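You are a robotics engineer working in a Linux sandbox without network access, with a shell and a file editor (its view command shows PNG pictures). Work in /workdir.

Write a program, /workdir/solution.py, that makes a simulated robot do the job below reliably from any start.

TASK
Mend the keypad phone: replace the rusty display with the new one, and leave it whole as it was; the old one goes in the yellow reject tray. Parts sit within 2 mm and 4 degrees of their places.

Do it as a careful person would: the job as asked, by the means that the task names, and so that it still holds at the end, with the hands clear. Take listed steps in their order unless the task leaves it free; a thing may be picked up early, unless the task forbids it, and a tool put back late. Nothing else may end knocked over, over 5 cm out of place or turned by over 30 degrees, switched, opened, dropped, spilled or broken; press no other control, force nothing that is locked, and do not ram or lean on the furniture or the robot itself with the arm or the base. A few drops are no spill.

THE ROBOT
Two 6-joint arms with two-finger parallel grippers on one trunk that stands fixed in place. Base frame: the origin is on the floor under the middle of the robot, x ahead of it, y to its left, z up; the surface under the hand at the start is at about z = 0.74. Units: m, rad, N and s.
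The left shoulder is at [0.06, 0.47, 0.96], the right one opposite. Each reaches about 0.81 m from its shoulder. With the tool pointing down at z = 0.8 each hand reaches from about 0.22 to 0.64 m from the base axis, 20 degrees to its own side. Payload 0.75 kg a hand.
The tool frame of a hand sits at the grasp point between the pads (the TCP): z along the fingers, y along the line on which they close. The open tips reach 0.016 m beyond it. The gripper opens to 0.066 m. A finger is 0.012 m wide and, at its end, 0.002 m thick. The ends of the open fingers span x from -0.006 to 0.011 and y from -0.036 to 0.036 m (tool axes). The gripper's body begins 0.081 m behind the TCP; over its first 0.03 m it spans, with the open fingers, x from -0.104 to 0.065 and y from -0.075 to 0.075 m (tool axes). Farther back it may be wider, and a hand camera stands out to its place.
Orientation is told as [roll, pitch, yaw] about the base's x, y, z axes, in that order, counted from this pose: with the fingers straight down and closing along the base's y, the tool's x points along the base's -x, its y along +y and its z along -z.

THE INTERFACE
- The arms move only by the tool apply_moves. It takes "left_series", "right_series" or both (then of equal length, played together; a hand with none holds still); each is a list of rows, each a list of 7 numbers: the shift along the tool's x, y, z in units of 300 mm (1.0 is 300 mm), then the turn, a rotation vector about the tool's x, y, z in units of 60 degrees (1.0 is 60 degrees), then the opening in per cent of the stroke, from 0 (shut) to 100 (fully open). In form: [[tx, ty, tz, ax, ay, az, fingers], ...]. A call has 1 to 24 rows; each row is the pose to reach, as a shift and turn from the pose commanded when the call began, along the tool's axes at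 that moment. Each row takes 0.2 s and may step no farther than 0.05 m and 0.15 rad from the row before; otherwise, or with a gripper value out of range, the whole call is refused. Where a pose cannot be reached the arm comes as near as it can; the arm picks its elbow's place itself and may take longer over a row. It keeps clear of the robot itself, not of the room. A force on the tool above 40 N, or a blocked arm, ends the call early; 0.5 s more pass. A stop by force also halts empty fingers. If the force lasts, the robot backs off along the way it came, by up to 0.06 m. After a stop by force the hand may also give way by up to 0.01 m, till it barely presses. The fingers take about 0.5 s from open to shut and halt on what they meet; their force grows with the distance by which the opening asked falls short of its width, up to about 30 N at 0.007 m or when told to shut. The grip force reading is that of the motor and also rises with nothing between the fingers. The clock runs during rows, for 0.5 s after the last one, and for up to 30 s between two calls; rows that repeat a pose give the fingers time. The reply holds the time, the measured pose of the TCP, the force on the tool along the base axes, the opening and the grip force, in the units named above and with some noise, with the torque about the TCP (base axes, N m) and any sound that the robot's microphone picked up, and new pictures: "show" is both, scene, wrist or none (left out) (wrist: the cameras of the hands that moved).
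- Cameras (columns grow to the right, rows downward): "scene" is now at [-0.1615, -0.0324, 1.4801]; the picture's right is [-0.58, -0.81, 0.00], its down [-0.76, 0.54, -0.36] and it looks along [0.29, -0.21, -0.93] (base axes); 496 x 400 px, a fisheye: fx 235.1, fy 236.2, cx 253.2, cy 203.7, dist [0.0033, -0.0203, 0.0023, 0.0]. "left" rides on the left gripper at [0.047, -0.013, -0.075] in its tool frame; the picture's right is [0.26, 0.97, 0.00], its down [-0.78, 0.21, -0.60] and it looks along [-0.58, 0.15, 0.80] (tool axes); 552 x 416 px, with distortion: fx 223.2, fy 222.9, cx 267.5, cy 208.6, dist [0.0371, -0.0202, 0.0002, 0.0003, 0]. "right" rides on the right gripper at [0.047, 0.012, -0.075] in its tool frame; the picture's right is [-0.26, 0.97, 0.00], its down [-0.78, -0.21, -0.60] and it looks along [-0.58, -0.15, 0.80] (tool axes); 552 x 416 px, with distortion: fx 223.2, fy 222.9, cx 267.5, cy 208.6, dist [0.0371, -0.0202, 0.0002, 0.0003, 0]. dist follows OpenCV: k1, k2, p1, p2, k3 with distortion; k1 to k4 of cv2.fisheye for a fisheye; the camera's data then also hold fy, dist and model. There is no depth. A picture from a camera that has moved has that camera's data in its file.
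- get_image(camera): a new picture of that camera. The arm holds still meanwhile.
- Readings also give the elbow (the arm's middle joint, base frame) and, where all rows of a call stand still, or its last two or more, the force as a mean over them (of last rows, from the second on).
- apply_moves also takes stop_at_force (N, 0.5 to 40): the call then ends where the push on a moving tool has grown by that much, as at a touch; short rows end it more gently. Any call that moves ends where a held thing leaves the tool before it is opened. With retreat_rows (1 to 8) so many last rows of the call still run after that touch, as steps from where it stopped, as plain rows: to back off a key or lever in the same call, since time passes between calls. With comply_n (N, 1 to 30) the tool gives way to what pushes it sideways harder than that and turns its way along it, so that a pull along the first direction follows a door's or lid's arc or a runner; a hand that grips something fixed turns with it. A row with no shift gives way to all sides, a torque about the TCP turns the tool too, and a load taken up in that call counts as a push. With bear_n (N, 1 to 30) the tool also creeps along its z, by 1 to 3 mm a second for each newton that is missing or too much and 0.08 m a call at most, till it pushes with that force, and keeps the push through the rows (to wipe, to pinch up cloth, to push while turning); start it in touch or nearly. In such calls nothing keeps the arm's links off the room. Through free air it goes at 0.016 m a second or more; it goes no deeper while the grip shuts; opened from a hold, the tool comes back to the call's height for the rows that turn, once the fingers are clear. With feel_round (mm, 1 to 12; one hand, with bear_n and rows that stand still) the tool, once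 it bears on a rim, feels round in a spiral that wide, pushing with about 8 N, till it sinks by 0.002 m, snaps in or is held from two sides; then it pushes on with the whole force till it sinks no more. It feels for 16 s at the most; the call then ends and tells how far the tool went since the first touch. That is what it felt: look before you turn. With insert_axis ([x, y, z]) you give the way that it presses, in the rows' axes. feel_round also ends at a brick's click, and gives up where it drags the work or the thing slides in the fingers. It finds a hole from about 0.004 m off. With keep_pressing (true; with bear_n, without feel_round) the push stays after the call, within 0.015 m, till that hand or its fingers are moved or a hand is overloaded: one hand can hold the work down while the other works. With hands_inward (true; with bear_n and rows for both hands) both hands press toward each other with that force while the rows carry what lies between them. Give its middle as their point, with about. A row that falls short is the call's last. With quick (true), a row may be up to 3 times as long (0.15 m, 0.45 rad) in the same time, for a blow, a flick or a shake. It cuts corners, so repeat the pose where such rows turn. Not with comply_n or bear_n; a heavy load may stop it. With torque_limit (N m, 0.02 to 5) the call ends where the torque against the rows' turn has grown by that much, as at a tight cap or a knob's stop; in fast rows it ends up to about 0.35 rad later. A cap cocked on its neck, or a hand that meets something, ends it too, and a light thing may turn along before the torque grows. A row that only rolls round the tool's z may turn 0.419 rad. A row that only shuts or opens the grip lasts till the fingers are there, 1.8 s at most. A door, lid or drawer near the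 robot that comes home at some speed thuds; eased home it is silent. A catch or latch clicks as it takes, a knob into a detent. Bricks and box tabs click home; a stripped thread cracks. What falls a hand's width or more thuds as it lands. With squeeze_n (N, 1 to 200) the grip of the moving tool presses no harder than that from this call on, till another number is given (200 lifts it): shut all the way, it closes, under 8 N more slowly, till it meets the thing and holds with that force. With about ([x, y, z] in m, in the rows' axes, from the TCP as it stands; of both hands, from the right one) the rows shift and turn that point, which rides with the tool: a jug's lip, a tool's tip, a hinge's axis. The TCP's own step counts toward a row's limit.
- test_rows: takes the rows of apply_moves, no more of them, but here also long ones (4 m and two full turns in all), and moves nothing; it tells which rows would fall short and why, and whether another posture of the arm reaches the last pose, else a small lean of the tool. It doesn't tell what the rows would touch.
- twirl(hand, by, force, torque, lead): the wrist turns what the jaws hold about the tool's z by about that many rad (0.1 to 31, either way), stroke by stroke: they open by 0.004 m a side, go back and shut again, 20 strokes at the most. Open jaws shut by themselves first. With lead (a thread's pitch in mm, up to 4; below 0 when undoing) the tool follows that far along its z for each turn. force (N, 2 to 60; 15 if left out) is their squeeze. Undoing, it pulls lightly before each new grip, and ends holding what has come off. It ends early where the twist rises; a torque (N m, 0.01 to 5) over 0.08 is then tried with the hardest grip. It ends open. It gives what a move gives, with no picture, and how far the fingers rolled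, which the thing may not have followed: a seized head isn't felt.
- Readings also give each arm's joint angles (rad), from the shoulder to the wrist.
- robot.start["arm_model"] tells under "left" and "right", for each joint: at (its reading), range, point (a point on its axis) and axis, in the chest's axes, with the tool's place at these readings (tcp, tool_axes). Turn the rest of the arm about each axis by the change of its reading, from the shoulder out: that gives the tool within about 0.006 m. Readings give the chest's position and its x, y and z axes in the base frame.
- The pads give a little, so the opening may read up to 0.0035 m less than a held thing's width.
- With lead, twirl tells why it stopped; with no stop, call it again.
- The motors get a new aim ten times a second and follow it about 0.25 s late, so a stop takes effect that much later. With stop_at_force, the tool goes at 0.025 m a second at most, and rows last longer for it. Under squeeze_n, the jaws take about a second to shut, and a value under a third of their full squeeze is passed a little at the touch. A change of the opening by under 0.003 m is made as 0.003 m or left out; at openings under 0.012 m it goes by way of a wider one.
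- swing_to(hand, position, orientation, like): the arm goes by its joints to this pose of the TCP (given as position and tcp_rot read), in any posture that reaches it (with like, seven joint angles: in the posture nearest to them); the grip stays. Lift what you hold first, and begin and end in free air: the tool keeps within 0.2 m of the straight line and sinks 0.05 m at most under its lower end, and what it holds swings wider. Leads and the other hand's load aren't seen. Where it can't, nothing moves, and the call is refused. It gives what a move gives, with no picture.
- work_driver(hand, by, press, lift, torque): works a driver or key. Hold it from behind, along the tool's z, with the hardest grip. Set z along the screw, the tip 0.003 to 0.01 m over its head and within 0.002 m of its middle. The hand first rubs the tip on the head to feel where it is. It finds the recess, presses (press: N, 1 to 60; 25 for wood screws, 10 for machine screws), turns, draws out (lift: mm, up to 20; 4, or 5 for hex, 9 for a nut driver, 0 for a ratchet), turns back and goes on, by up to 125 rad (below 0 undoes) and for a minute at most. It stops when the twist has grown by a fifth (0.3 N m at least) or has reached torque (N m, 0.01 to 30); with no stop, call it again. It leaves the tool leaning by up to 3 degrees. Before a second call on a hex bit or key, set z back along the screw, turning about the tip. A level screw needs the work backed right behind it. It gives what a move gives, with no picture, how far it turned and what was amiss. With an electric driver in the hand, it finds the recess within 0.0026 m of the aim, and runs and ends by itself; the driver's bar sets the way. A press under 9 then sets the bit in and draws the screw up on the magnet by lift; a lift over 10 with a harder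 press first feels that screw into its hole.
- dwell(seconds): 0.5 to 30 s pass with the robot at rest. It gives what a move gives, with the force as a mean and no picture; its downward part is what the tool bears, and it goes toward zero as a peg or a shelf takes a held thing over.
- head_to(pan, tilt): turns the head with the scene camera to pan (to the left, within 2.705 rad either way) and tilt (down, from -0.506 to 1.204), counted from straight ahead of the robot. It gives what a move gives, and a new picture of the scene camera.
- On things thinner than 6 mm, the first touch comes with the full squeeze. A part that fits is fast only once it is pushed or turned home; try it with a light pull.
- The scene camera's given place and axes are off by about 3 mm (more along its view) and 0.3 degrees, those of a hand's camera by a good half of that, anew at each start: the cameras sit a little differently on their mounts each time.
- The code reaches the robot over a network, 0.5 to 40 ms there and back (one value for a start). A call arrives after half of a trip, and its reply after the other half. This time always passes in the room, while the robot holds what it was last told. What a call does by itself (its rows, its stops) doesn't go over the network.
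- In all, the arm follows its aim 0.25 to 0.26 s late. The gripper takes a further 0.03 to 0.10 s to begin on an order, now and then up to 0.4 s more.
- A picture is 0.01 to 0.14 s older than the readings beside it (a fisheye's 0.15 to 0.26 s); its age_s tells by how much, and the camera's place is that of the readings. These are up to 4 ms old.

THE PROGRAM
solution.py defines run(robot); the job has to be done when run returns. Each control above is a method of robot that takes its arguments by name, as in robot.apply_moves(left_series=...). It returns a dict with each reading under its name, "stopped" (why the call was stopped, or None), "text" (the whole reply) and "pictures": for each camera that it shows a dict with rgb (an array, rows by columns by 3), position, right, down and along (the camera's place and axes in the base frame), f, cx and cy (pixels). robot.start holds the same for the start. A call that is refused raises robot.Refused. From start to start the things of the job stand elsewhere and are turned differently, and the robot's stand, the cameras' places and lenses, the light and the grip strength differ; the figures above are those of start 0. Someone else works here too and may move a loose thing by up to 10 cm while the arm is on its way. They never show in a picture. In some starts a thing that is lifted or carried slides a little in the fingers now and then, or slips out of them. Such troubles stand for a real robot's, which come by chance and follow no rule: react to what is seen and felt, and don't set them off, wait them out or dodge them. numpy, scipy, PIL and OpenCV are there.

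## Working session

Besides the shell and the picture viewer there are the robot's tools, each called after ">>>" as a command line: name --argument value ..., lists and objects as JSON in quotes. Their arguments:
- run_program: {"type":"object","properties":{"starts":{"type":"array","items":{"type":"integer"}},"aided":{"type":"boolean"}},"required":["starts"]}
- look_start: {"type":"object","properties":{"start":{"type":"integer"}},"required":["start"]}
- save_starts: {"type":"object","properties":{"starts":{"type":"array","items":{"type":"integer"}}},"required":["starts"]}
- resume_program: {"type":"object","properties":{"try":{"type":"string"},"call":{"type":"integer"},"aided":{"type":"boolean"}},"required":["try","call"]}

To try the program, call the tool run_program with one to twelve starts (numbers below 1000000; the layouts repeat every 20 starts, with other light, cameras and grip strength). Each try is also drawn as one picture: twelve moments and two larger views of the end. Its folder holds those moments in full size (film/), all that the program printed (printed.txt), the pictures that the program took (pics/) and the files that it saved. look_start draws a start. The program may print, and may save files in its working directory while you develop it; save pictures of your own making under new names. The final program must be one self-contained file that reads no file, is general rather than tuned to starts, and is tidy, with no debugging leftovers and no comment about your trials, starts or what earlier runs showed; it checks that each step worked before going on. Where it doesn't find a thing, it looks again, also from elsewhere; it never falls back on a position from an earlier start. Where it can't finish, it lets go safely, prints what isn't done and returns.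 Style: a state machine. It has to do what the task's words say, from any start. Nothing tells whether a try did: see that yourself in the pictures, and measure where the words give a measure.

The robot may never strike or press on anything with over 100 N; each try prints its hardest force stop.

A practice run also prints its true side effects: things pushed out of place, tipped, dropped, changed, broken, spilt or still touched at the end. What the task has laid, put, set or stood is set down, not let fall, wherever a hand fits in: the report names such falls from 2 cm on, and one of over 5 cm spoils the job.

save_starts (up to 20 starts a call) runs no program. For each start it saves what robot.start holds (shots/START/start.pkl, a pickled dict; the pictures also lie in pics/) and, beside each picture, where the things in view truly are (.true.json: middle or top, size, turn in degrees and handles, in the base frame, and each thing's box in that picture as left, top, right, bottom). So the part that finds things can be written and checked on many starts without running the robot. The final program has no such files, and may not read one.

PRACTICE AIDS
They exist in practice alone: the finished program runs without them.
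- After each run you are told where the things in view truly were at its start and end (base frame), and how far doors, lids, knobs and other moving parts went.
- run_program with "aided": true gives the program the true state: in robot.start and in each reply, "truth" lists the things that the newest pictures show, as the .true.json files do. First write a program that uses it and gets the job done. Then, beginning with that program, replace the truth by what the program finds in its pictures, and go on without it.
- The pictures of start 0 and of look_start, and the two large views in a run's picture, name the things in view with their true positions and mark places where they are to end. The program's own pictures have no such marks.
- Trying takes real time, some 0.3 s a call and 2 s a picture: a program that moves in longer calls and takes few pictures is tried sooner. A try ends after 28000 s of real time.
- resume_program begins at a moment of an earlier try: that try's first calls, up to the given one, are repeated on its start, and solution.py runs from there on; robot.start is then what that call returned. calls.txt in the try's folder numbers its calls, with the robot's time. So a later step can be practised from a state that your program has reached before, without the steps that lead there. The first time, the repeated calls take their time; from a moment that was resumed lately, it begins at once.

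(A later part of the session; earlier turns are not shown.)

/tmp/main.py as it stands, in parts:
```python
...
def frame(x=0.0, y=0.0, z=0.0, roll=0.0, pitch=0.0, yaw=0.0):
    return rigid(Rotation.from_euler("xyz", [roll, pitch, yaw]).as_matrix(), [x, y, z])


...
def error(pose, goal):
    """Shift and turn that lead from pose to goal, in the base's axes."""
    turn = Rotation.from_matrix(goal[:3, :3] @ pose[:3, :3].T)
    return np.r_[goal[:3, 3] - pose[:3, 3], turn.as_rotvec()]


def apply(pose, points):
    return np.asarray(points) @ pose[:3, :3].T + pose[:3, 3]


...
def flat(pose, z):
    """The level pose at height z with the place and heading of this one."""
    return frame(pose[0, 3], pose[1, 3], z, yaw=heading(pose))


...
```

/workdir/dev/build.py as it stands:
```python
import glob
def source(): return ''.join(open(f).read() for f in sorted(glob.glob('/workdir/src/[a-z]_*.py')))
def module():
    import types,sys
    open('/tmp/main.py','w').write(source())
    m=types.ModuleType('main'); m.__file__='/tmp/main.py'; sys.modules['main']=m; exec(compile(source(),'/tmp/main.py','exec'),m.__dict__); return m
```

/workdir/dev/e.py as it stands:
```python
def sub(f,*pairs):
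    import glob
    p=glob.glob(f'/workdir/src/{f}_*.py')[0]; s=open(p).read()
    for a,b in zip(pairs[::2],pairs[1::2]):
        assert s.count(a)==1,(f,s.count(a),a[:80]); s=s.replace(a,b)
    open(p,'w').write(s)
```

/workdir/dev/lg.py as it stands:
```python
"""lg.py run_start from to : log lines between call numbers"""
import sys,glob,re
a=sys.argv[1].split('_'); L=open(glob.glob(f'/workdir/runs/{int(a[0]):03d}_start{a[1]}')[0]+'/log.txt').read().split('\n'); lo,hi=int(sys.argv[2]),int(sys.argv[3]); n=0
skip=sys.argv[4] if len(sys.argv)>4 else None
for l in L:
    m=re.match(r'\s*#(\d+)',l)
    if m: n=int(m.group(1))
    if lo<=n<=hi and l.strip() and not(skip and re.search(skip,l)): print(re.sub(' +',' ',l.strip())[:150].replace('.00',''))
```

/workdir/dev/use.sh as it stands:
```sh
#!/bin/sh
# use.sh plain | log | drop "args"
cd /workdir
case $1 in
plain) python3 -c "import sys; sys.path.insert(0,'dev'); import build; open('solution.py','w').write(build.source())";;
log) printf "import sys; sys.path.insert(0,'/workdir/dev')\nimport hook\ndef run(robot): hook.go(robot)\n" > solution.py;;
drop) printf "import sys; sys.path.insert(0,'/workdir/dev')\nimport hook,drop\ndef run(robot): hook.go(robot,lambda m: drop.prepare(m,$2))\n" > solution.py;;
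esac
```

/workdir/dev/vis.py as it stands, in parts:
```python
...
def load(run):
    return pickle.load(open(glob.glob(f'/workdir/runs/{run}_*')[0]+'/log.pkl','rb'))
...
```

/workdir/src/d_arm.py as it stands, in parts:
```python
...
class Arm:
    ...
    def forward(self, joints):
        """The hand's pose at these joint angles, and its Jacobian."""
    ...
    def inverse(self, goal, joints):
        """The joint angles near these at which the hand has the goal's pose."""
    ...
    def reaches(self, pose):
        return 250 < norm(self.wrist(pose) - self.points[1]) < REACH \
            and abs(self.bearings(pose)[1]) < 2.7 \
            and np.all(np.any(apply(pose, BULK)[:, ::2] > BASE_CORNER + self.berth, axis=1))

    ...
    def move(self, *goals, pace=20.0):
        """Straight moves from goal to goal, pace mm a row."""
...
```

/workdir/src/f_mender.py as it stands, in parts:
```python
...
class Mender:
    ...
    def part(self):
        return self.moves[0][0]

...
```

>>> run_program --starts '[103,0,4,7,5,11]' --aided true

```text
start 103: the program ran to its end; ended at 606 s after 602 calls; force stops 0; side effects: none; picture: runs/056_start103/film.png
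truly, at the start (base frame, m): new display middle [0.445, 0.033, 0.757], turned -121.0 degrees; front shell middle [0.385, -0.16, 0.771], turned -90.0 degrees; battery cover middle [0.385, -0.16, 0.778], turned -90.0 degrees; rejects top [0.305, 0.03, 0.744], turned -87.0 degrees; yellow reject tray middle [0.305, 0.03, 0.751], turned -87.0 degrees; parts board middle [0.445, 0.033, 0.747], turned -120.0 degrees; parts board middle [0.355, -0.36, 0.747], turned -90.0 degrees; yellow small plug middle [0.431, 0.304, 0.744], turned -90.0 degrees; yellow lead middle [0.289, 0.325, 0.742]; orange keypad phone middle [0.546, 0.278, 0.772], turned -90.0 degrees; yellow wide plug middle [0.431, 0.346, 0.744], turned -90.0 degrees; leaflet middle [0.66, -0.118, 0.873], turned -83.0 degrees; purple phone middle [0.567, 0.366, 0.772], turned -90.0 degrees
truly, at the end (base frame, m): new display middle [0.406, -0.16, 0.771], turned -90.0 degrees; phone board middle [0.385, -0.16, 0.775], turned -90.0 degrees; front shell middle [0.385, -0.16, 0.771], turned -90.0 degrees; battery cover middle [0.385, -0.16, 0.778], turned -90.0 degrees; rusty display middle [0.305, 0.034, 0.746], turned -87.0 degrees; rejects top [0.305, 0.03, 0.744], turned -87.0 degrees; yellow lead middle [0.289, 0.325, 0.742]; parts board middle [0.355, -0.36, 0.747], turned -90.0 degrees; purple phone middle [0.567, 0.366, 0.772], turned -90.0 degrees; green phone middle [0.564, 0.454, 0.772], turned -90.0 degrees; orange keypad phone middle [0.546, 0.278, 0.772], turned -90.0 degrees; yellow reject tray middle [0.305, 0.03, 0.751], turned -87.0 degrees

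start 0: the program ran to its end; ended at 746 s after 653 calls; force stops 0; side effects: none; picture: runs/056_start0/film.png
truly, at the start (base frame, m): new display middle [0.464, 0.107, 0.757], turned -99.0 degrees; front shell middle [0.385, -0.11, 0.771], turned -90.0 degrees; battery cover middle [0.385, -0.11, 0.778], turned -90.0 degrees; rejects top [0.305, 0.08, 0.744], turned -87.0 degrees; yellow reject tray middle [0.305, 0.08, 0.751], turned -87.0 degrees; parts board middle [0.355, -0.31, 0.747], turned -90.0 degrees; parts board middle [0.464, 0.107, 0.747], turned -98.0 degrees; yellow small plug middle [0.431, 0.354, 0.744], turned -90.0 degrees; leaflet middle [0.686, -0.011, 0.873], turned -98.0 degrees; orange keypad phone middle [0.546, 0.328, 0.772], turned -90.0 degrees; yellow lead middle [0.289, 0.375, 0.742]; yellow wide plug middle [0.431, 0.396, 0.744], turned -90.0 degrees
truly, at the end (base frame, m): front shell middle [0.385, -0.11, 0.771], turned -90.0 degrees; battery cover middle [0.385, -0.11, 0.778], turned -90.0 degrees; rusty display middle [0.305, 0.08, 0.746], turned -41.0 degrees; rejects top [0.305, 0.08, 0.744], turned -87.0 degrees; yellow lead middle [0.289, 0.375, 0.742]; parts board middle [0.355, -0.31, 0.747], turned -90.0 degrees; yellow wide plug middle [0.431, 0.396, 0.744], turned -90.0 degrees; yellow small plug middle [0.431, 0.354, 0.744], turned -90.0 degrees; brown pin plug middle [0.435, 0.472, 0.744], turned -90.0 degrees; orange keypad phone middle [0.546, 0.328, 0.772], turned -90.0 degrees; purple phone middle [0.567, 0.416, 0.772], turned -90.0 degrees; green phone middle [0.564, 0.504, 0.772], turned -90.0 degrees; yellow reject tray middle [0.305, 0.08, 0.751], turned -87.0 degrees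; parts board middle [0.464, 0.107, 0.747], turned -98.0 degrees

start 4: the program ran to its end; ended at 507 s after 441 calls; force stops 0; side effects: none; picture: runs/056_start4/film.png
truly, at the start (base frame, m): new display middle [0.455, 0.105, 0.757], turned -66.0 degrees; front shell middle [0.385, -0.11, 0.771], turned -90.0 degrees; battery cover middle [0.385, -0.11, 0.778], turned -90.0 degrees; rejects top [0.305, 0.08, 0.744], turned -87.0 degrees; yellow reject tray middle [0.305, 0.08, 0.751], turned -87.0 degrees; parts board middle [0.455, 0.105, 0.747], turned -65.0 degrees; parts board middle [0.355, -0.31, 0.747], turned -90.0 degrees; yellow small plug middle [0.431, 0.354, 0.744], turned -90.0 degrees; yellow lead middle [0.289, 0.375, 0.742]; orange keypad phone middle [0.546, 0.328, 0.772], turned -90.0 degrees; leaflet middle [0.676, -0.044, 0.873], turned -78.0 degrees; yellow wide plug middle [0.431, 0.396, 0.744], turned -90.0 degrees
truly, at the end (base frame, m): new display middle [0.355, -0.049, 0.742], turned -91.0 degrees; phone board middle [0.356, -0.215, 0.757], turned -90.0 degrees; blue battery middle [0.355, -0.332, 0.758], turned -91.0 degrees; front shell middle [0.385, -0.11, 0.771], turned -90.0 degrees; inner chassis middle [0.355, -0.275, 0.76], turned -90.0 degrees; battery cover middle [0.354, -0.39, 0.763], turned -91.0 degrees; rusty display middle [0.306, 0.082, 0.746], turned -178.0 degrees; rejects top [0.304, 0.08, 0.744], turned -87.0 degrees; yellow lead middle [0.289, 0.375, 0.742]; parts board middle [0.355, -0.31, 0.747], turned -90.0 degrees; yellow wide plug middle [0.431, 0.396, 0.744], turned -90.0 degrees; orange keypad phone middle [0.546, 0.328, 0.772], turned -90.0 degrees; purple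 phone middle [0.567, 0.416, 0.772], turned -90.0 degrees; green phone middle [0.564, 0.504, 0.772], turned -90.0 degrees; yellow reject tray middle [0.304, 0.08, 0.751], turned -87.0 degrees; parts board middle [0.455, 0.105, 0.747], turned -65.0 degrees

start 7: the program ran to its end; ended at 634 s after 684 calls; force stops 0; side effects: none; picture: runs/056_start7/film.png
truly, at the start (base frame, m): new display middle [0.426, 0.137, 0.757], turned -100.0 degrees; front shell middle [0.435, -0.11, 0.771], turned -90.0 degrees; battery cover middle [0.435, -0.11, 0.778], turned -90.0 degrees; rejects top [0.374, 0.009, 0.744], turned -84.0 degrees; parts board middle [0.426, 0.137, 0.747], turned -99.0 degrees; parts board middle [0.405, -0.31, 0.747], turned -90.0 degrees; yellow reject tray middle [0.374, 0.009, 0.751], turned -84.0 degrees; leaflet middle [0.661, -0.188, 0.873], turned -89.0 degrees; yellow lead middle [0.339, 0.375, 0.742]; yellow wide plug middle [0.481, 0.396, 0.744], turned -90.0 degrees; orange keypad phone middle [0.596, 0.328, 0.772], turned -90.0 degrees
truly, at the end (base frame, m): new display middle [0.456, -0.11, 0.771], turned -90.0 degrees; front shell middle [0.435, -0.11, 0.771], turned -90.0 degrees; battery cover middle [0.435, -0.11, 0.778], turned -90.0 degrees; rusty display middle [0.375, 0.01, 0.746], turned -84.0 degrees; rejects top [0.375, 0.006, 0.744], turned -84.0 degrees; yellow lead middle [0.339, 0.375, 0.742]; parts board middle [0.405, -0.31, 0.747], turned -90.0 degrees; orange keypad phone middle [0.596, 0.328, 0.772], turned -90.0 degrees; parts board middle [0.426, 0.137, 0.747], turned -99.0 degrees; purple phone middle [0.617, 0.416, 0.772], turned -90.0 degrees; green phone middle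 [0.614, 0.504, 0.772], turned -90.0 degrees; leaflet middle [0.661, -0.188, 0.873], turned -89.0 degrees

start 5: the program ran to its end; ended at 645 s after 608 calls; force stops 0; side effects: none; picture: runs/056_start5/film.png
truly, at the start (base frame, m): new display middle [0.432, 0.109, 0.757], turned -75.0 degrees; front shell middle [0.385, -0.11, 0.771], turned -90.0 degrees; battery cover middle [0.385, -0.11, 0.778], turned -90.0 degrees; rejects top [0.305, 0.08, 0.744], turned -87.0 degrees; parts board middle [0.355, -0.31, 0.747], turned -90.0 degrees; yellow reject tray middle [0.305, 0.08, 0.751], turned -87.0 degrees; parts board middle [0.432, 0.109, 0.747], turned -74.0 degrees; leaflet middle [0.681, -0.075, 0.873], turned -100.0 degrees; yellow lead middle [0.289, 0.375, 0.742]
truly, at the end (base frame, m): new display middle [0.406, -0.11, 0.771], turned -90.0 degrees; phone board middle [0.385, -0.11, 0.775], turned -90.0 degrees; blue battery middle [0.369, -0.11, 0.781], turned -90.0 degrees; front shell middle [0.385, -0.11, 0.771], turned -90.0 degrees; inner chassis middle [0.385, -0.11, 0.777], turned -90.0 degrees; battery cover middle [0.385, -0.11, 0.778], turned -90.0 degrees; rusty display middle [0.307, 0.081, 0.746], turned -64.0 degrees; rejects top [0.305, 0.08, 0.744], turned -87.0 degrees; yellow lead middle [0.289, 0.375, 0.742]; parts board middle [0.355, -0.31, 0.747], turned -90.0 degrees; orange keypad phone middle [0.546, 0.328, 0.772], turned -90.0 degrees; purple phone middle [0.567, 0.416, 0.772], turned -90.0 degrees; green phone middle [0.564, 0.504, 0.772], turned -90.0 degrees; parts board middle [0.432, 0.109, 0.747], turned -74.0 degrees; yellow reject tray middle [0.305, 0.08, 0.751], turned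 -87.0 degrees

start 11: the program ran to its end; ended at 802 s after 773 calls; force stops 0; side effects: none; picture: runs/056_start11/film.png
truly, at the start (base frame, m): new display middle [0.459, 0.013, 0.757], turned -121.0 degrees; front shell middle [0.385, -0.11, 0.771], turned -90.0 degrees; battery cover middle [0.385, -0.11, 0.778], turned -90.0 degrees; rejects top [0.305, 0.08, 0.744], turned -87.0 degrees; yellow reject tray middle [0.305, 0.08, 0.751], turned -87.0 degrees; parts board middle [0.355, -0.31, 0.747], turned -90.0 degrees; parts board middle [0.459, 0.013, 0.747], turned -120.0 degrees; yellow small plug middle [0.431, 0.354, 0.744], turned -90.0 degrees; yellow lead middle [0.289, 0.375, 0.742]; orange keypad phone middle [0.546, 0.328, 0.772], turned -90.0 degrees; yellow wide plug middle [0.431, 0.396, 0.744], turned -90.0 degrees; leaflet middle [0.7, -0.053, 0.873], turned -85.0 degrees
truly, at the end (base frame, m): new display middle [0.406, -0.11, 0.771], turned -90.0 degrees; front shell middle [0.385, -0.11, 0.771], turned -90.0 degrees; battery cover middle [0.385, -0.11, 0.778], turned -90.0 degrees; rusty display middle [0.305, 0.081, 0.746], turned -179.0 degrees; rejects top [0.305, 0.08, 0.744], turned -87.0 degrees; yellow lead middle [0.289, 0.375, 0.742]; parts board middle [0.355, -0.31, 0.747], turned -90.0 degrees; yellow small plug middle [0.431, 0.354, 0.744], turned -90.0 degrees; orange keypad phone middle [0.546, 0.328, 0.772], turned -90.0 degrees; purple phone middle [0.567, 0.416, 0.772], turned -90.0 degrees; green phone middle [0.564, 0.504, 0.772], turned -90.0 degrees; yellow reject tray middle [0.305, 0.08, 0.751], turned -87.0 degrees
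```

```bash
cd /workdir; python3 dev/sm.py 56 | cut -c1-400; python3 dev/lg.py 56_4 300 445 '^\s*(move|steer|open|seen|--|level|square)' | cut -c1-170 | uniq | head -70
```

```text
056_0  cov:L bat:L cha:L boa:L rus:L new:LL<SHIFT [ 193. -101.]>LSLIg boa:Ig cha:IgP bat:Ig cov:IgP END#650 
056_4  cov:L bat:L cha:L boa:L rus:L new:LL<SHIFT [198. -91.]>LSL<right arm does not reach that far>#345L<right arm does not reach that far>#348L<right arm does not reach that far>#351L<right arm does not reach that far>#354L<right arm does not reach that far>#357L<right arm does not reach that far>#360L<right arm does not reach that far>#363L<right arm does not reach that far>#366L<right arm does
056_5  cov:L bat:L cha:L boa:L rus:L new:LL<SHIFT [193. -97.]>LSLIg boa:Ig cha:IgP bat:Ig cov:IgP END#605 
056_7  cov:L bat:L cha:L boa:L rus:L new:LL<SHIFT [ 203. -102.]>LIg boa:Ig cha:IgP bat:Ig cov:IgP END#681 
056_11  cov:L bat:L cha:L boa:L rus:L new:LL<SLIP>#252SL<fingers do not get round it>#298<right arm stopped: out of reach>#313<fingers do not get round it>#327<right arm stopped: out of reach>#342SL<SHIFT [191. -95.]>LSLIg boa:Ig cha:IgP bat:Ig cov:IgP END#770 
056_103  cov:L bat:L cha:L boa:L rus:L new:LL<SHIFT [ 203. -153.]>LIg boa:Ig cha:IgP bat:Ig cov:IgP END#599 
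#300 new display ok 0.83/171/0.7 n1 [198.95 -90.57 787.57 | -7 -2 -45] T[200 -95] z788 y-2 t1
#310 == look new display > jig
#314 new display ok 0.93/183/0.8 n2 [196.97 -91.60 739.63 | 9 -4 -44] T[198 -96] z740 y-3 t0
#319 new display ok 1/187/0.9 n6 [198.62 -92.22 738.54 | 13 18 -48] T[198 -96] z740 y-3 t0
#319 == salvage new display > jig
grasps 5 1.9 b3.5 [9 0 1.46 | 0 250 0] 2.8 b4.0 [-9 0 1.94 | 0 500 0]
#320 == rescue new display > jig
#326 new display ok 1/205/0.9 n1 [196.75 -91.37 739.02 | 10 16 -48] T[198 -96] z740 y-3 t0
#328 new display ok 1/203/0.9 n1 [197.03 -91.48 739.15 | 6 19 -48] T[198 -96] z740 y-3 t0
#330 new display ok 0.99/205/0.9 n1 [196.67 -91.17 739.10 | 3 22 -48] T[198 -96] z740 y-3 t0
#332 new display ok 0.94/205/0.8 n1 [196.95 -91.55 739.12 | 2 24 -48] T[198 -96] z740 y-3 t0
#334 new display ok 0.94/204/0.8 n1 [196.96 -91.56 739.08 | 1 26 -49] T[198 -96] z740 y-3 t0
#336 new display ok 0.93/204/0.8 n1 [196.91 -91.80 739.11 | 0 27 -49] T[198 -96] z740 y-3 t0
#338 new display ok 0.92/202/0.8 n1 [196.98 -91.83 739.08 | -0 27 -49] T[198 -96] z740 y-3 t0
#340 new display ok 0.92/176/0.8 n1 [196.92 -91.52 739.19 | -2 28 -54] T[198 -96] z740 y-3 t0
#342 == put_aside new display > jig
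aside None [358 -24 740 | 0 0 0]
#342 == lay new display > jig
#345 new display ok 0.99/160/0.9 n13 [363.45 -26.95 780.74 | 10 -496 -11] T[363 -29] z769 y0 t31
PRINT new display to jig: the right arm does not reach that far
#345 == recover new display > jig
#348 == put_aside new display > jig
aside None [418 0 740 | 0 0 -1571]
#348 == lay new display > jig
PRINT new display to jig: the right arm does not reach that far
#348 == recover new display > jig
#351 == put_aside new display > jig
aside None [418 0 740 | 0 0 -1571]
#351 == lay new display > jig
PRINT new display to jig: the right arm does not reach that far
#351 == recover new display > jig
#354 == put_aside new display > jig
aside None [418 0 740 | 0 0 -1571]
#354 == lay new display > jig
PRINT new display to jig: the right arm does not reach that far
#354 == recover new display > jig
#357 == put_aside new display > jig
aside None [418 0 740 | 0 0 -1571]
#357 == lay new display > jig
PRINT new display to jig: the right arm does not reach that far
#357 == recover new display > jig
#360 == put_aside new display > jig
aside None [418 0 740 | 0 0 -1571]
#360 == lay new display > jig
PRINT new display to jig: the right arm does not reach that far
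#360 == recover new display > jig
#363 == put_aside new display > jig
aside None [418 0 740 | 0 0 -1571]
#363 == lay new display > jig
PRINT new display to jig: the right arm does not reach that far
#363 == recover new display > jig
#366 == put_aside new display > jig
aside None [418 0 740 | 0 0 -1571]
#366 == lay new display > jig
PRINT new display to jig: the right arm does not reach that far
#366 == recover new display > jig
#369 == put_aside new display > jig
aside None [418 0 740 | 0 0 -1571]
#369 == lay new display > jig
PRINT new display to jig: the right arm does not reach that far
#369 == recover new display > jig
#372 == put_aside new display > jig
aside None [418 0 740 | 0 0 -1571]
#372 == lay new display > jig
PRINT new display to jig: the right arm does not reach that far
#372 == recover new display > jig
#375 == put_aside new display > jig
aside None [418 0 740 | 0 0 -1571]
#375 == lay new display > jig
PRINT new display to jig: the right arm does not reach that far
```

```bash
cd /workdir/dev; cat dv.py | head -40; python3 - <<'E'
from dv import *
st=pickle.load(open('/workdir/shots/0/start.pkl','rb'))
class R: start=st
a=Arm(R,'right',[])
print(a.limits.round(2))
import time
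for x,y in ((200,-100),(250,-100),(300,-200),(358,-24),(418,0),(385,-110),(355,-390),(300,-300)):
    row=[]
    for z in (742,790):
      for ax in ('pitch','roll'):
        ok=[]
        for p in np.arange(-1.2,1.21,.05):
            g=frame(x,y,z,**{ax:p}); q=a.inverse(g,a.joints)
            good=norm(error(a.forward(q)[0],g))<.1 and np.all((q>a.limits[:,0])&(q<a.limits[:,1]))
            ok.append((p,good,a.reaches(g)))
        row.append(f"{ax} z{z} lim[{min([p for p,g,r in ok if g],default=9):.2f},{max([p for p,g,r in ok if g],default=9):.2f}] reach[{min([p for p,g,r in ok if r],default=9):.2f},{max([p for p,g,r in ok if r],default=9):.2f}]")
    print(x,y,' | '.join(row))
t=time.time(); [a.inverse(frame(385,-110,770,pitch=.3),a.joints) for _ in range(100)]; print((time.time()-t)*10,'ms')
t=time.time(); [a.reaches(frame(385,-110,770,pitch=.3)) for _ in range(100)]; print((time.time()-t)*10,'ms')
print(a.points.round(), a.axes.round(2), a.rest.round(1))
E
cd ..; python3 dev/lg.py 56_4 338 349 'zzzz' | cut -c1-170
```

```text
"""dev helpers in mm on top of the built program"""
import sys,pickle,glob,json; sys.path.insert(0,'/workdir/dev')
import build; M=build.module(); from main import *
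from vis import show, plot
np.set_printoptions(precision=2,suppress=True,linewidth=200)
def f6(v): return '['+' '.join(f'{x:.2f}' for x in v[:3])+' | '+' '.join(f'{x*1000:.0f}' for x in v[3:])+']'
def fp(P): return f6(offset(np.eye(4),P))
def draw(view,items,zoom=2,mask=True,label=''):
    im=view.picture['rgb'].copy()
    if mask: im[view.hidden>0]=im[view.hidden>0]*.6+np.array([0,40,60])
    im=cv2.resize(im,None,fx=zoom,fy=zoom,interpolation=cv2.INTER_CUBIC)
    for body,pose,blockers in items:
        e=view.visible(body,pose,blockers)
        if not len(e): continue
        px=view.project(apply(pose,e[:,:3])); fo,n,w=view.seek(e,pose,2); ok=(np.abs(((px-fo)*n).sum(1))<1)&(w>0)
        for p,o in zip(px,ok): cv2.circle(im,tuple(np.rint(((p+.5)*zoom-.5)*8).astype(int)),8,(0,255,0) if o else (255,0,255),-1,cv2.LINE_AA,3)
    if label: cv2.putText(im,label,(4,14),0,.5,(255,255,0),1,cv2.LINE_AA)
    return im
class Fake:
    Refused=RuntimeError
    def __init__(s,n): s.start=pickle.load(open(f'/workdir/shots/{n}/start.pkl','rb'))
[[-3.05  3.05]
 [-1.82  1.22]
 [ 0.03  3.11]
 [-3.05  3.05]
 [-1.83  2.2 ]
 [-3.05  3.05]]
200 -100 pitch z742 lim[-1.20,1.20] reach[0.35,1.20] | roll z742 lim[-0.95,1.20] reach[9.00,9.00] | pitch z790 lim[-1.20,1.20] reach[-0.20,1.20] | roll z790 lim[-1.05,1.20] reach[-0.85,0.85]
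250 -100 pitch z742 lim[-1.20,1.15] reach[-0.10,1.20] | roll z742 lim[-0.85,1.20] reach[-0.95,1.20] | pitch z790 lim[-1.20,1.20] reach[-0.50,1.20] | roll z790 lim[-1.00,1.20] reach[-1.00,1.20]
300 -200 pitch z742 lim[-1.10,1.20] reach[-0.75,1.20] | roll z742 lim[-1.20,1.20] reach[-1.20,1.20] | pitch z790 lim[-1.20,1.20] reach[-0.75,1.20] | roll z790 lim[-1.20,1.20] reach[-1.20,1.20]
358 -24 pitch z742 lim[-1.20,0.40] reach[-1.20,0.35] | roll z742 lim[-0.30,1.20] reach[-0.25,1.20] | pitch z790 lim[-1.20,0.45] reach[-1.20,0.35] | roll z790 lim[-0.35,1.20] reach[-0.25,1.20]
418 0 pitch z742 lim[-1.20,0.00] reach[-1.20,-0.05] | roll z742 lim[0.00,1.20] reach[0.05,1.20] | pitch z790 lim[-1.20,0.05] reach[-1.20,-0.10] | roll z790 lim[-0.05,1.20] reach[0.05,1.20]
385 -110 pitch z742 lim[-1.20,0.65] reach[-1.20,0.65] | roll z742 lim[-0.60,1.20] reach[-0.60,1.20] | pitch z790 lim[-1.20,0.75] reach[-1.20,0.65] | roll z790 lim[-0.70,1.20] reach[-0.60,1.20]
355 -390 pitch z742 lim[-0.60,1.20] reach[-0.25,1.20] | roll z742 lim[-1.20,1.20] reach[-1.20,1.20] | pitch z790 lim[-0.80,1.20] reach[-0.30,1.20] | roll z790 lim[-1.20,1.20] reach[-1.20,1.20]
300 -300 pitch z742 lim[-0.70,1.20] reach[-0.25,1.20] | roll z742 lim[-1.20,1.20] reach[-1.20,1.20] | pitch z790 lim[-0.90,1.20] reach[-0.30,1.20] | roll z790 lim[-1.20,1.20] reach[-1.20,1.20]
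0.6544756889343262 ms
0.04038095474243164 ms
[[  60. -470.  912.]
 [  60. -470.  960.]
 [ 156. -383. 1237.]
 [ 302. -251. 1205.]
 [ 376. -184. 1188.]
 [ 374. -185. 1084.]] [[ 0.    0.    1.  ]
 [-0.67  0.74  0.  ]
 [-0.67  0.74  0.  ]
 [ 0.73  0.66 -0.16]
 [-0.67  0.74  0.  ]
 [-0.01 -0.01 -1.  ]] [[   1.    -0.     0.   369.4]
 [   0.     1.     0.  -186.1]
 [  -0.    -0.     1.   972.7]
 [   0.     0.     0.     1. ]]
#338 new display ok 0.92/202/0.8 n1 [196.98 -91.83 739.08 | -0 27 -49] T[198 -96] z740 y-3 t0
open 0 -> 37.0 [206.79 -91.70 741.31 | 7 274 -54] f [0. 0.2 0.8]
#340 new display ok 0.92/176/0.8 n1 [196.92 -91.52 739.19 | -2 28 -54] T[198 -96] z740 y-3 t0
-- lift
move [-0.45 -2.17 -1.51 | -1 -2 1] f [ 1.2 2.8 -2.3]
move [-1.40 -0.52 -1.06 | -9 4 2] f [-0.1 0.1 -2.3]
#342 == put_aside new display > jig
aside None [358 -24 740 | 0 0 0]
#342 == lay new display > jig
move [-0.48 0.72 0.35 | -0 -5 5] f [ 0.8 3.8 -1.9]
move [2.62 -3.25 -0.84 | -0 2 -5] f [-3. -4. 0.1]
#345 new display ok 0.99/160/0.9 n13 [363.45 -26.95 780.74 | 10 -496 -11] T[363 -29] z769 y0 t31
-- touch_down
PRINT new display to jig: the right arm does not reach that far
#345 == recover new display > jig
-- lift
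move [1.70 1.01 1.47 | 3 -6 -5] f [ 4.6 6. -1.8]
move [-1.69 -2.57 -3.40 | -10 6 2] f [ 0.5 -0.4 -2. ]
#348 == put_aside new display > jig
aside None [418 0 740 | 0 0 -1571]
#348 == lay new display > jig
PRINT new display to jig: the right arm does not reach that far
#348 == recover new display > jig
-- lift
move [-0.01 0.36 -1.69 | 0 0 2] f [ 2.2 1.4 -1.6]
move [1.18 0.34 -0.31 | -5 -2 -1] f [-0.1 0.4 -2. ]
```

```bash
cd /workdir/dev; python3 - <<'E'
from e import sub
sub('f', '''        for pose in (self.arm.pose @ self.grip, goal):
            self.arm.move(flat(pose, self.part.clear) @ inv(self.grip), pace=15)
''','''        arm, part, held = self.arm, self.part, self.arm.pose @ self.grip
        start, end = (flat(pose, part.clear) @ inv(self.grip) for pose in (held, goal))
        if not arm.reaches(start):
            start = frame(z=part.clear - apply(held, part.corners)[:, 2].min()) @ arm.pose
        for pose in (start, end):
            arm.move(pose, pace=15)
''')
E
cd ..; cat solution.py
```

```text
import sys; sys.path.insert(0,'/workdir/dev')
import hook,near
def run(robot): hook.go(robot,near.prepare)
```

>>> resume_program --try "056_start4" --call 0 --aided true

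```text
refused: call: 1 to 441 in that try
```

>>> run_program --starts '[4,24,44,64]' --aided true

```text
start 4: the program ran to its end; ended at 647 s after 659 calls; force stops 0; side effects: none; picture: runs/057_start4/film.png
truly, at the start (base frame, m): new display middle [0.455, 0.105, 0.757], turned -66.0 degrees; front shell middle [0.385, -0.11, 0.771], turned -90.0 degrees; battery cover middle [0.385, -0.11, 0.778], turned -90.0 degrees; rejects top [0.305, 0.08, 0.744], turned -87.0 degrees; yellow reject tray middle [0.305, 0.08, 0.751], turned -87.0 degrees; parts board middle [0.455, 0.105, 0.747], turned -65.0 degrees; parts board middle [0.355, -0.31, 0.747], turned -90.0 degrees; yellow small plug middle [0.431, 0.354, 0.744], turned -90.0 degrees; yellow lead middle [0.289, 0.375, 0.742]; orange keypad phone middle [0.546, 0.328, 0.772], turned -90.0 degrees; leaflet middle [0.676, -0.044, 0.873], turned -78.0 degrees; yellow wide plug middle [0.431, 0.396, 0.744], turned -90.0 degrees
truly, at the end (base frame, m): new display middle [0.406, -0.11, 0.771], turned -90.0 degrees; front shell middle [0.385, -0.11, 0.771], turned -90.0 degrees; battery cover middle [0.385, -0.11, 0.778], turned -90.0 degrees; rusty display middle [0.306, 0.082, 0.746], turned -179.0 degrees; rejects top [0.305, 0.08, 0.744], turned -87.0 degrees; yellow lead middle [0.289, 0.375, 0.742]; parts board middle [0.355, -0.31, 0.747], turned -90.0 degrees; yellow wide plug middle [0.431, 0.396, 0.744], turned -90.0 degrees; orange keypad phone middle [0.546, 0.328, 0.772], turned -90.0 degrees; purple phone middle [0.567, 0.416, 0.772], turned -90.0 degrees; green phone middle [0.564, 0.504, 0.772], turned -90.0 degrees; yellow reject tray middle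 [0.305, 0.08, 0.751], turned -87.0 degrees; parts board middle [0.455, 0.105, 0.747], turned -65.0 degrees

start 24: the program ran to its end; ended at 698 s after 638 calls; force stops 0; side effects: none; picture: runs/057_start24/film.png
truly, at the start (base frame, m): new display middle [0.455, 0.105, 0.757], turned -66.0 degrees; front shell middle [0.385, -0.11, 0.771], turned -90.0 degrees; battery cover middle [0.385, -0.11, 0.778], turned -90.0 degrees; rejects top [0.305, 0.08, 0.744], turned -87.0 degrees; yellow reject tray middle [0.305, 0.08, 0.751], turned -87.0 degrees; parts board middle [0.355, -0.31, 0.747], turned -90.0 degrees; parts board middle [0.455, 0.105, 0.747], turned -65.0 degrees; yellow small plug middle [0.431, 0.354, 0.744], turned -90.0 degrees; leaflet middle [0.676, -0.044, 0.873], turned -78.0 degrees; yellow lead middle [0.289, 0.375, 0.742]; orange keypad phone middle [0.546, 0.328, 0.772], turned -90.0 degrees; yellow wide plug middle [0.431, 0.396, 0.744], turned -90.0 degrees
truly, at the end (base frame, m): new display middle [0.406, -0.11, 0.771], turned -90.0 degrees; phone board middle [0.385, -0.11, 0.775], turned -90.0 degrees; blue battery middle [0.369, -0.11, 0.781], turned -90.0 degrees; front shell middle [0.385, -0.11, 0.771], turned -90.0 degrees; inner chassis middle [0.385, -0.11, 0.777], turned -90.0 degrees; battery cover middle [0.385, -0.11, 0.778], turned -90.0 degrees; rusty display middle [0.307, 0.083, 0.746], turned -178.0 degrees; rejects top [0.305, 0.08, 0.744], turned -87.0 degrees; yellow lead middle [0.289, 0.375, 0.742]; parts board middle [0.355, -0.31, 0.747], turned -90.0 degrees; orange keypad phone middle [0.546, 0.328, 0.772], turned -90.0 degrees; purple phone middle [0.567, 0.416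, 0.772], turned -90.0 degrees; green phone middle [0.564, 0.504, 0.772], turned -90.0 degrees; yellow reject tray middle [0.305, 0.08, 0.751], turned -87.0 degrees; parts board middle [0.455, 0.105, 0.747], turned -65.0 degrees

start 44: the program ran to its end; ended at 680 s after 639 calls; force stops 0; side effects: none; picture: runs/057_start44/film.png
truly, at the start (base frame, m): new display middle [0.455, 0.105, 0.757], turned -66.0 degrees; front shell middle [0.385, -0.11, 0.771], turned -90.0 degrees; battery cover middle [0.385, -0.11, 0.778], turned -90.0 degrees; rejects top [0.305, 0.08, 0.744], turned -87.0 degrees; yellow reject tray middle [0.305, 0.08, 0.751], turned -87.0 degrees; parts board middle [0.455, 0.105, 0.747], turned -65.0 degrees; parts board middle [0.355, -0.31, 0.747], turned -90.0 degrees; yellow small plug middle [0.431, 0.354, 0.744], turned -90.0 degrees; yellow lead middle [0.289, 0.375, 0.742]; orange keypad phone middle [0.546, 0.328, 0.772], turned -90.0 degrees; yellow wide plug middle [0.431, 0.396, 0.744], turned -90.0 degrees; leaflet middle [0.676, -0.044, 0.873], turned -78.0 degrees; purple phone middle [0.567, 0.416, 0.772], turned -90.0 degrees; brown pin plug middle [0.435, 0.472, 0.744], turned -90.0 degrees
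truly, at the end (base frame, m): new display middle [0.406, -0.11, 0.771], turned -90.0 degrees; phone board middle [0.385, -0.11, 0.775], turned -90.0 degrees; blue battery middle [0.369, -0.11, 0.781], turned -90.0 degrees; front shell middle [0.385, -0.11, 0.771], turned -90.0 degrees; inner chassis middle [0.385, -0.11, 0.777], turned -90.0 degrees; battery cover middle [0.385, -0.11, 0.778], turned -91.0 degrees; rusty display middle [0.306, 0.081, 0.746], turned -179.0 degrees; rejects top [0.305, 0.08, 0.744], turned -87.0 degrees; yellow lead middle [0.289, 0.375, 0.742]; parts board middle [0.355, -0.31, 0.747], turned -90.0 degrees; orange keypad phone middle [0.546, 0.328, 0.772], turned -90.0 degrees; purple phone middle [0.567, 0.416, 0.772], turned -90.0 degrees; green phone middle [0.564, 0.504, 0.772], turned -90.0 degrees; yellow reject tray middle [0.305, 0.08, 0.751], turned -87.0 degrees; parts board middle [0.455, 0.105, 0.747], turned -65.0 degrees

start 64: the program ran to its end; ended at 664 s after 693 calls; force stops 0; side effects: none; picture: runs/057_start64/film.png
truly, at the start (base frame, m): new display middle [0.455, 0.105, 0.757], turned -66.0 degrees; front shell middle [0.385, -0.11, 0.771], turned -90.0 degrees; battery cover middle [0.385, -0.11, 0.778], turned -90.0 degrees; rejects top [0.305, 0.08, 0.744], turned -87.0 degrees; parts board middle [0.455, 0.105, 0.747], turned -65.0 degrees; yellow reject tray middle [0.305, 0.08, 0.751], turned -87.0 degrees; yellow small plug middle [0.431, 0.354, 0.744], turned -90.0 degrees; orange keypad phone middle [0.546, 0.328, 0.772], turned -90.0 degrees; parts board middle [0.355, -0.31, 0.747], turned -90.0 degrees; yellow lead middle [0.289, 0.375, 0.742]; yellow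 wide plug middle [0.431, 0.396, 0.744], turned -90.0 degrees; leaflet middle [0.676, -0.044, 0.873], turned -78.0 degrees; purple phone middle [0.567, 0.416, 0.772], turned -90.0 degrees; brown pin plug middle [0.435, 0.472, 0.744], turned -90.0 degrees; green phone middle [0.564, 0.504, 0.772], turned -90.0 degrees
truly, at the end (base frame, m): new display middle [0.406, -0.11, 0.771], turned -90.0 degrees; front shell middle [0.385, -0.11, 0.771], turned -90.0 degrees; battery cover middle [0.385, -0.11, 0.778], turned -90.0 degrees; rusty display middle [0.307, 0.08, 0.746], turned -41.0 degrees; rejects top [0.305, 0.08, 0.744], turned -87.0 degrees; yellow lead middle [0.289, 0.375, 0.742]; parts board middle [0.355, -0.31, 0.747], turned -90.0 degrees; yellow wide plug middle [0.431, 0.396, 0.744], turned -90.0 degrees; orange keypad phone middle [0.546, 0.328, 0.772], turned -90.0 degrees; purple phone middle [0.567, 0.416, 0.772], turned -90.0 degrees; green phone middle [0.564, 0.504, 0.772], turned -90.0 degrees; yellow reject tray middle [0.305, 0.08, 0.751], turned -87.0 degrees; parts board middle [0.455, 0.105, 0.747], turned -65.0 degrees
```

```bash
cd /workdir; python3 dev/sm.py 57 | cut -c1-300; dev/use.sh plain; python3 -c "import solution; print('ok')"; awk 'length>100' solution.py | wc -l; wc -l solution.py; python3 -m pyflakes solution.py 2>&1 | head; rm -rf /tmp/src_058; cp -r src /tmp/src_058; cp solution.py /tmp/solution_058.py
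```

```text
057_4  cov:L bat:L cha:L boa:L rus:L new:LL<SHIFT [198. -91.]>LSLIg boa:Ig cha:IgP bat:Ig cov:IgP END#656 
057_24  cov:L bat:L cha:L boa:L rus:L new:L<SLIP>#225L<SHIFT [193. -90.]>LSL<SLIP>#334Ig boa:Ig cha:IgP bat:Ig cov:IgP END#635 
057_44  cov:L bat:L cha:L boa:L rus:L new:LL<SHIFT [197. -91.]>LSLIg boa:Ig cha:IgP bat:Ig cov:IgP END#636 
057_64  cov:L bat:L cha:L boa:L rus:L new:LL<SHIFT [197. -91.]>LSLIgg boa:Ig cha:IgP bat:Ig cov:IgP END#690 
ok
0
1679 solution.py
python3.13: No module named pyflakes
```

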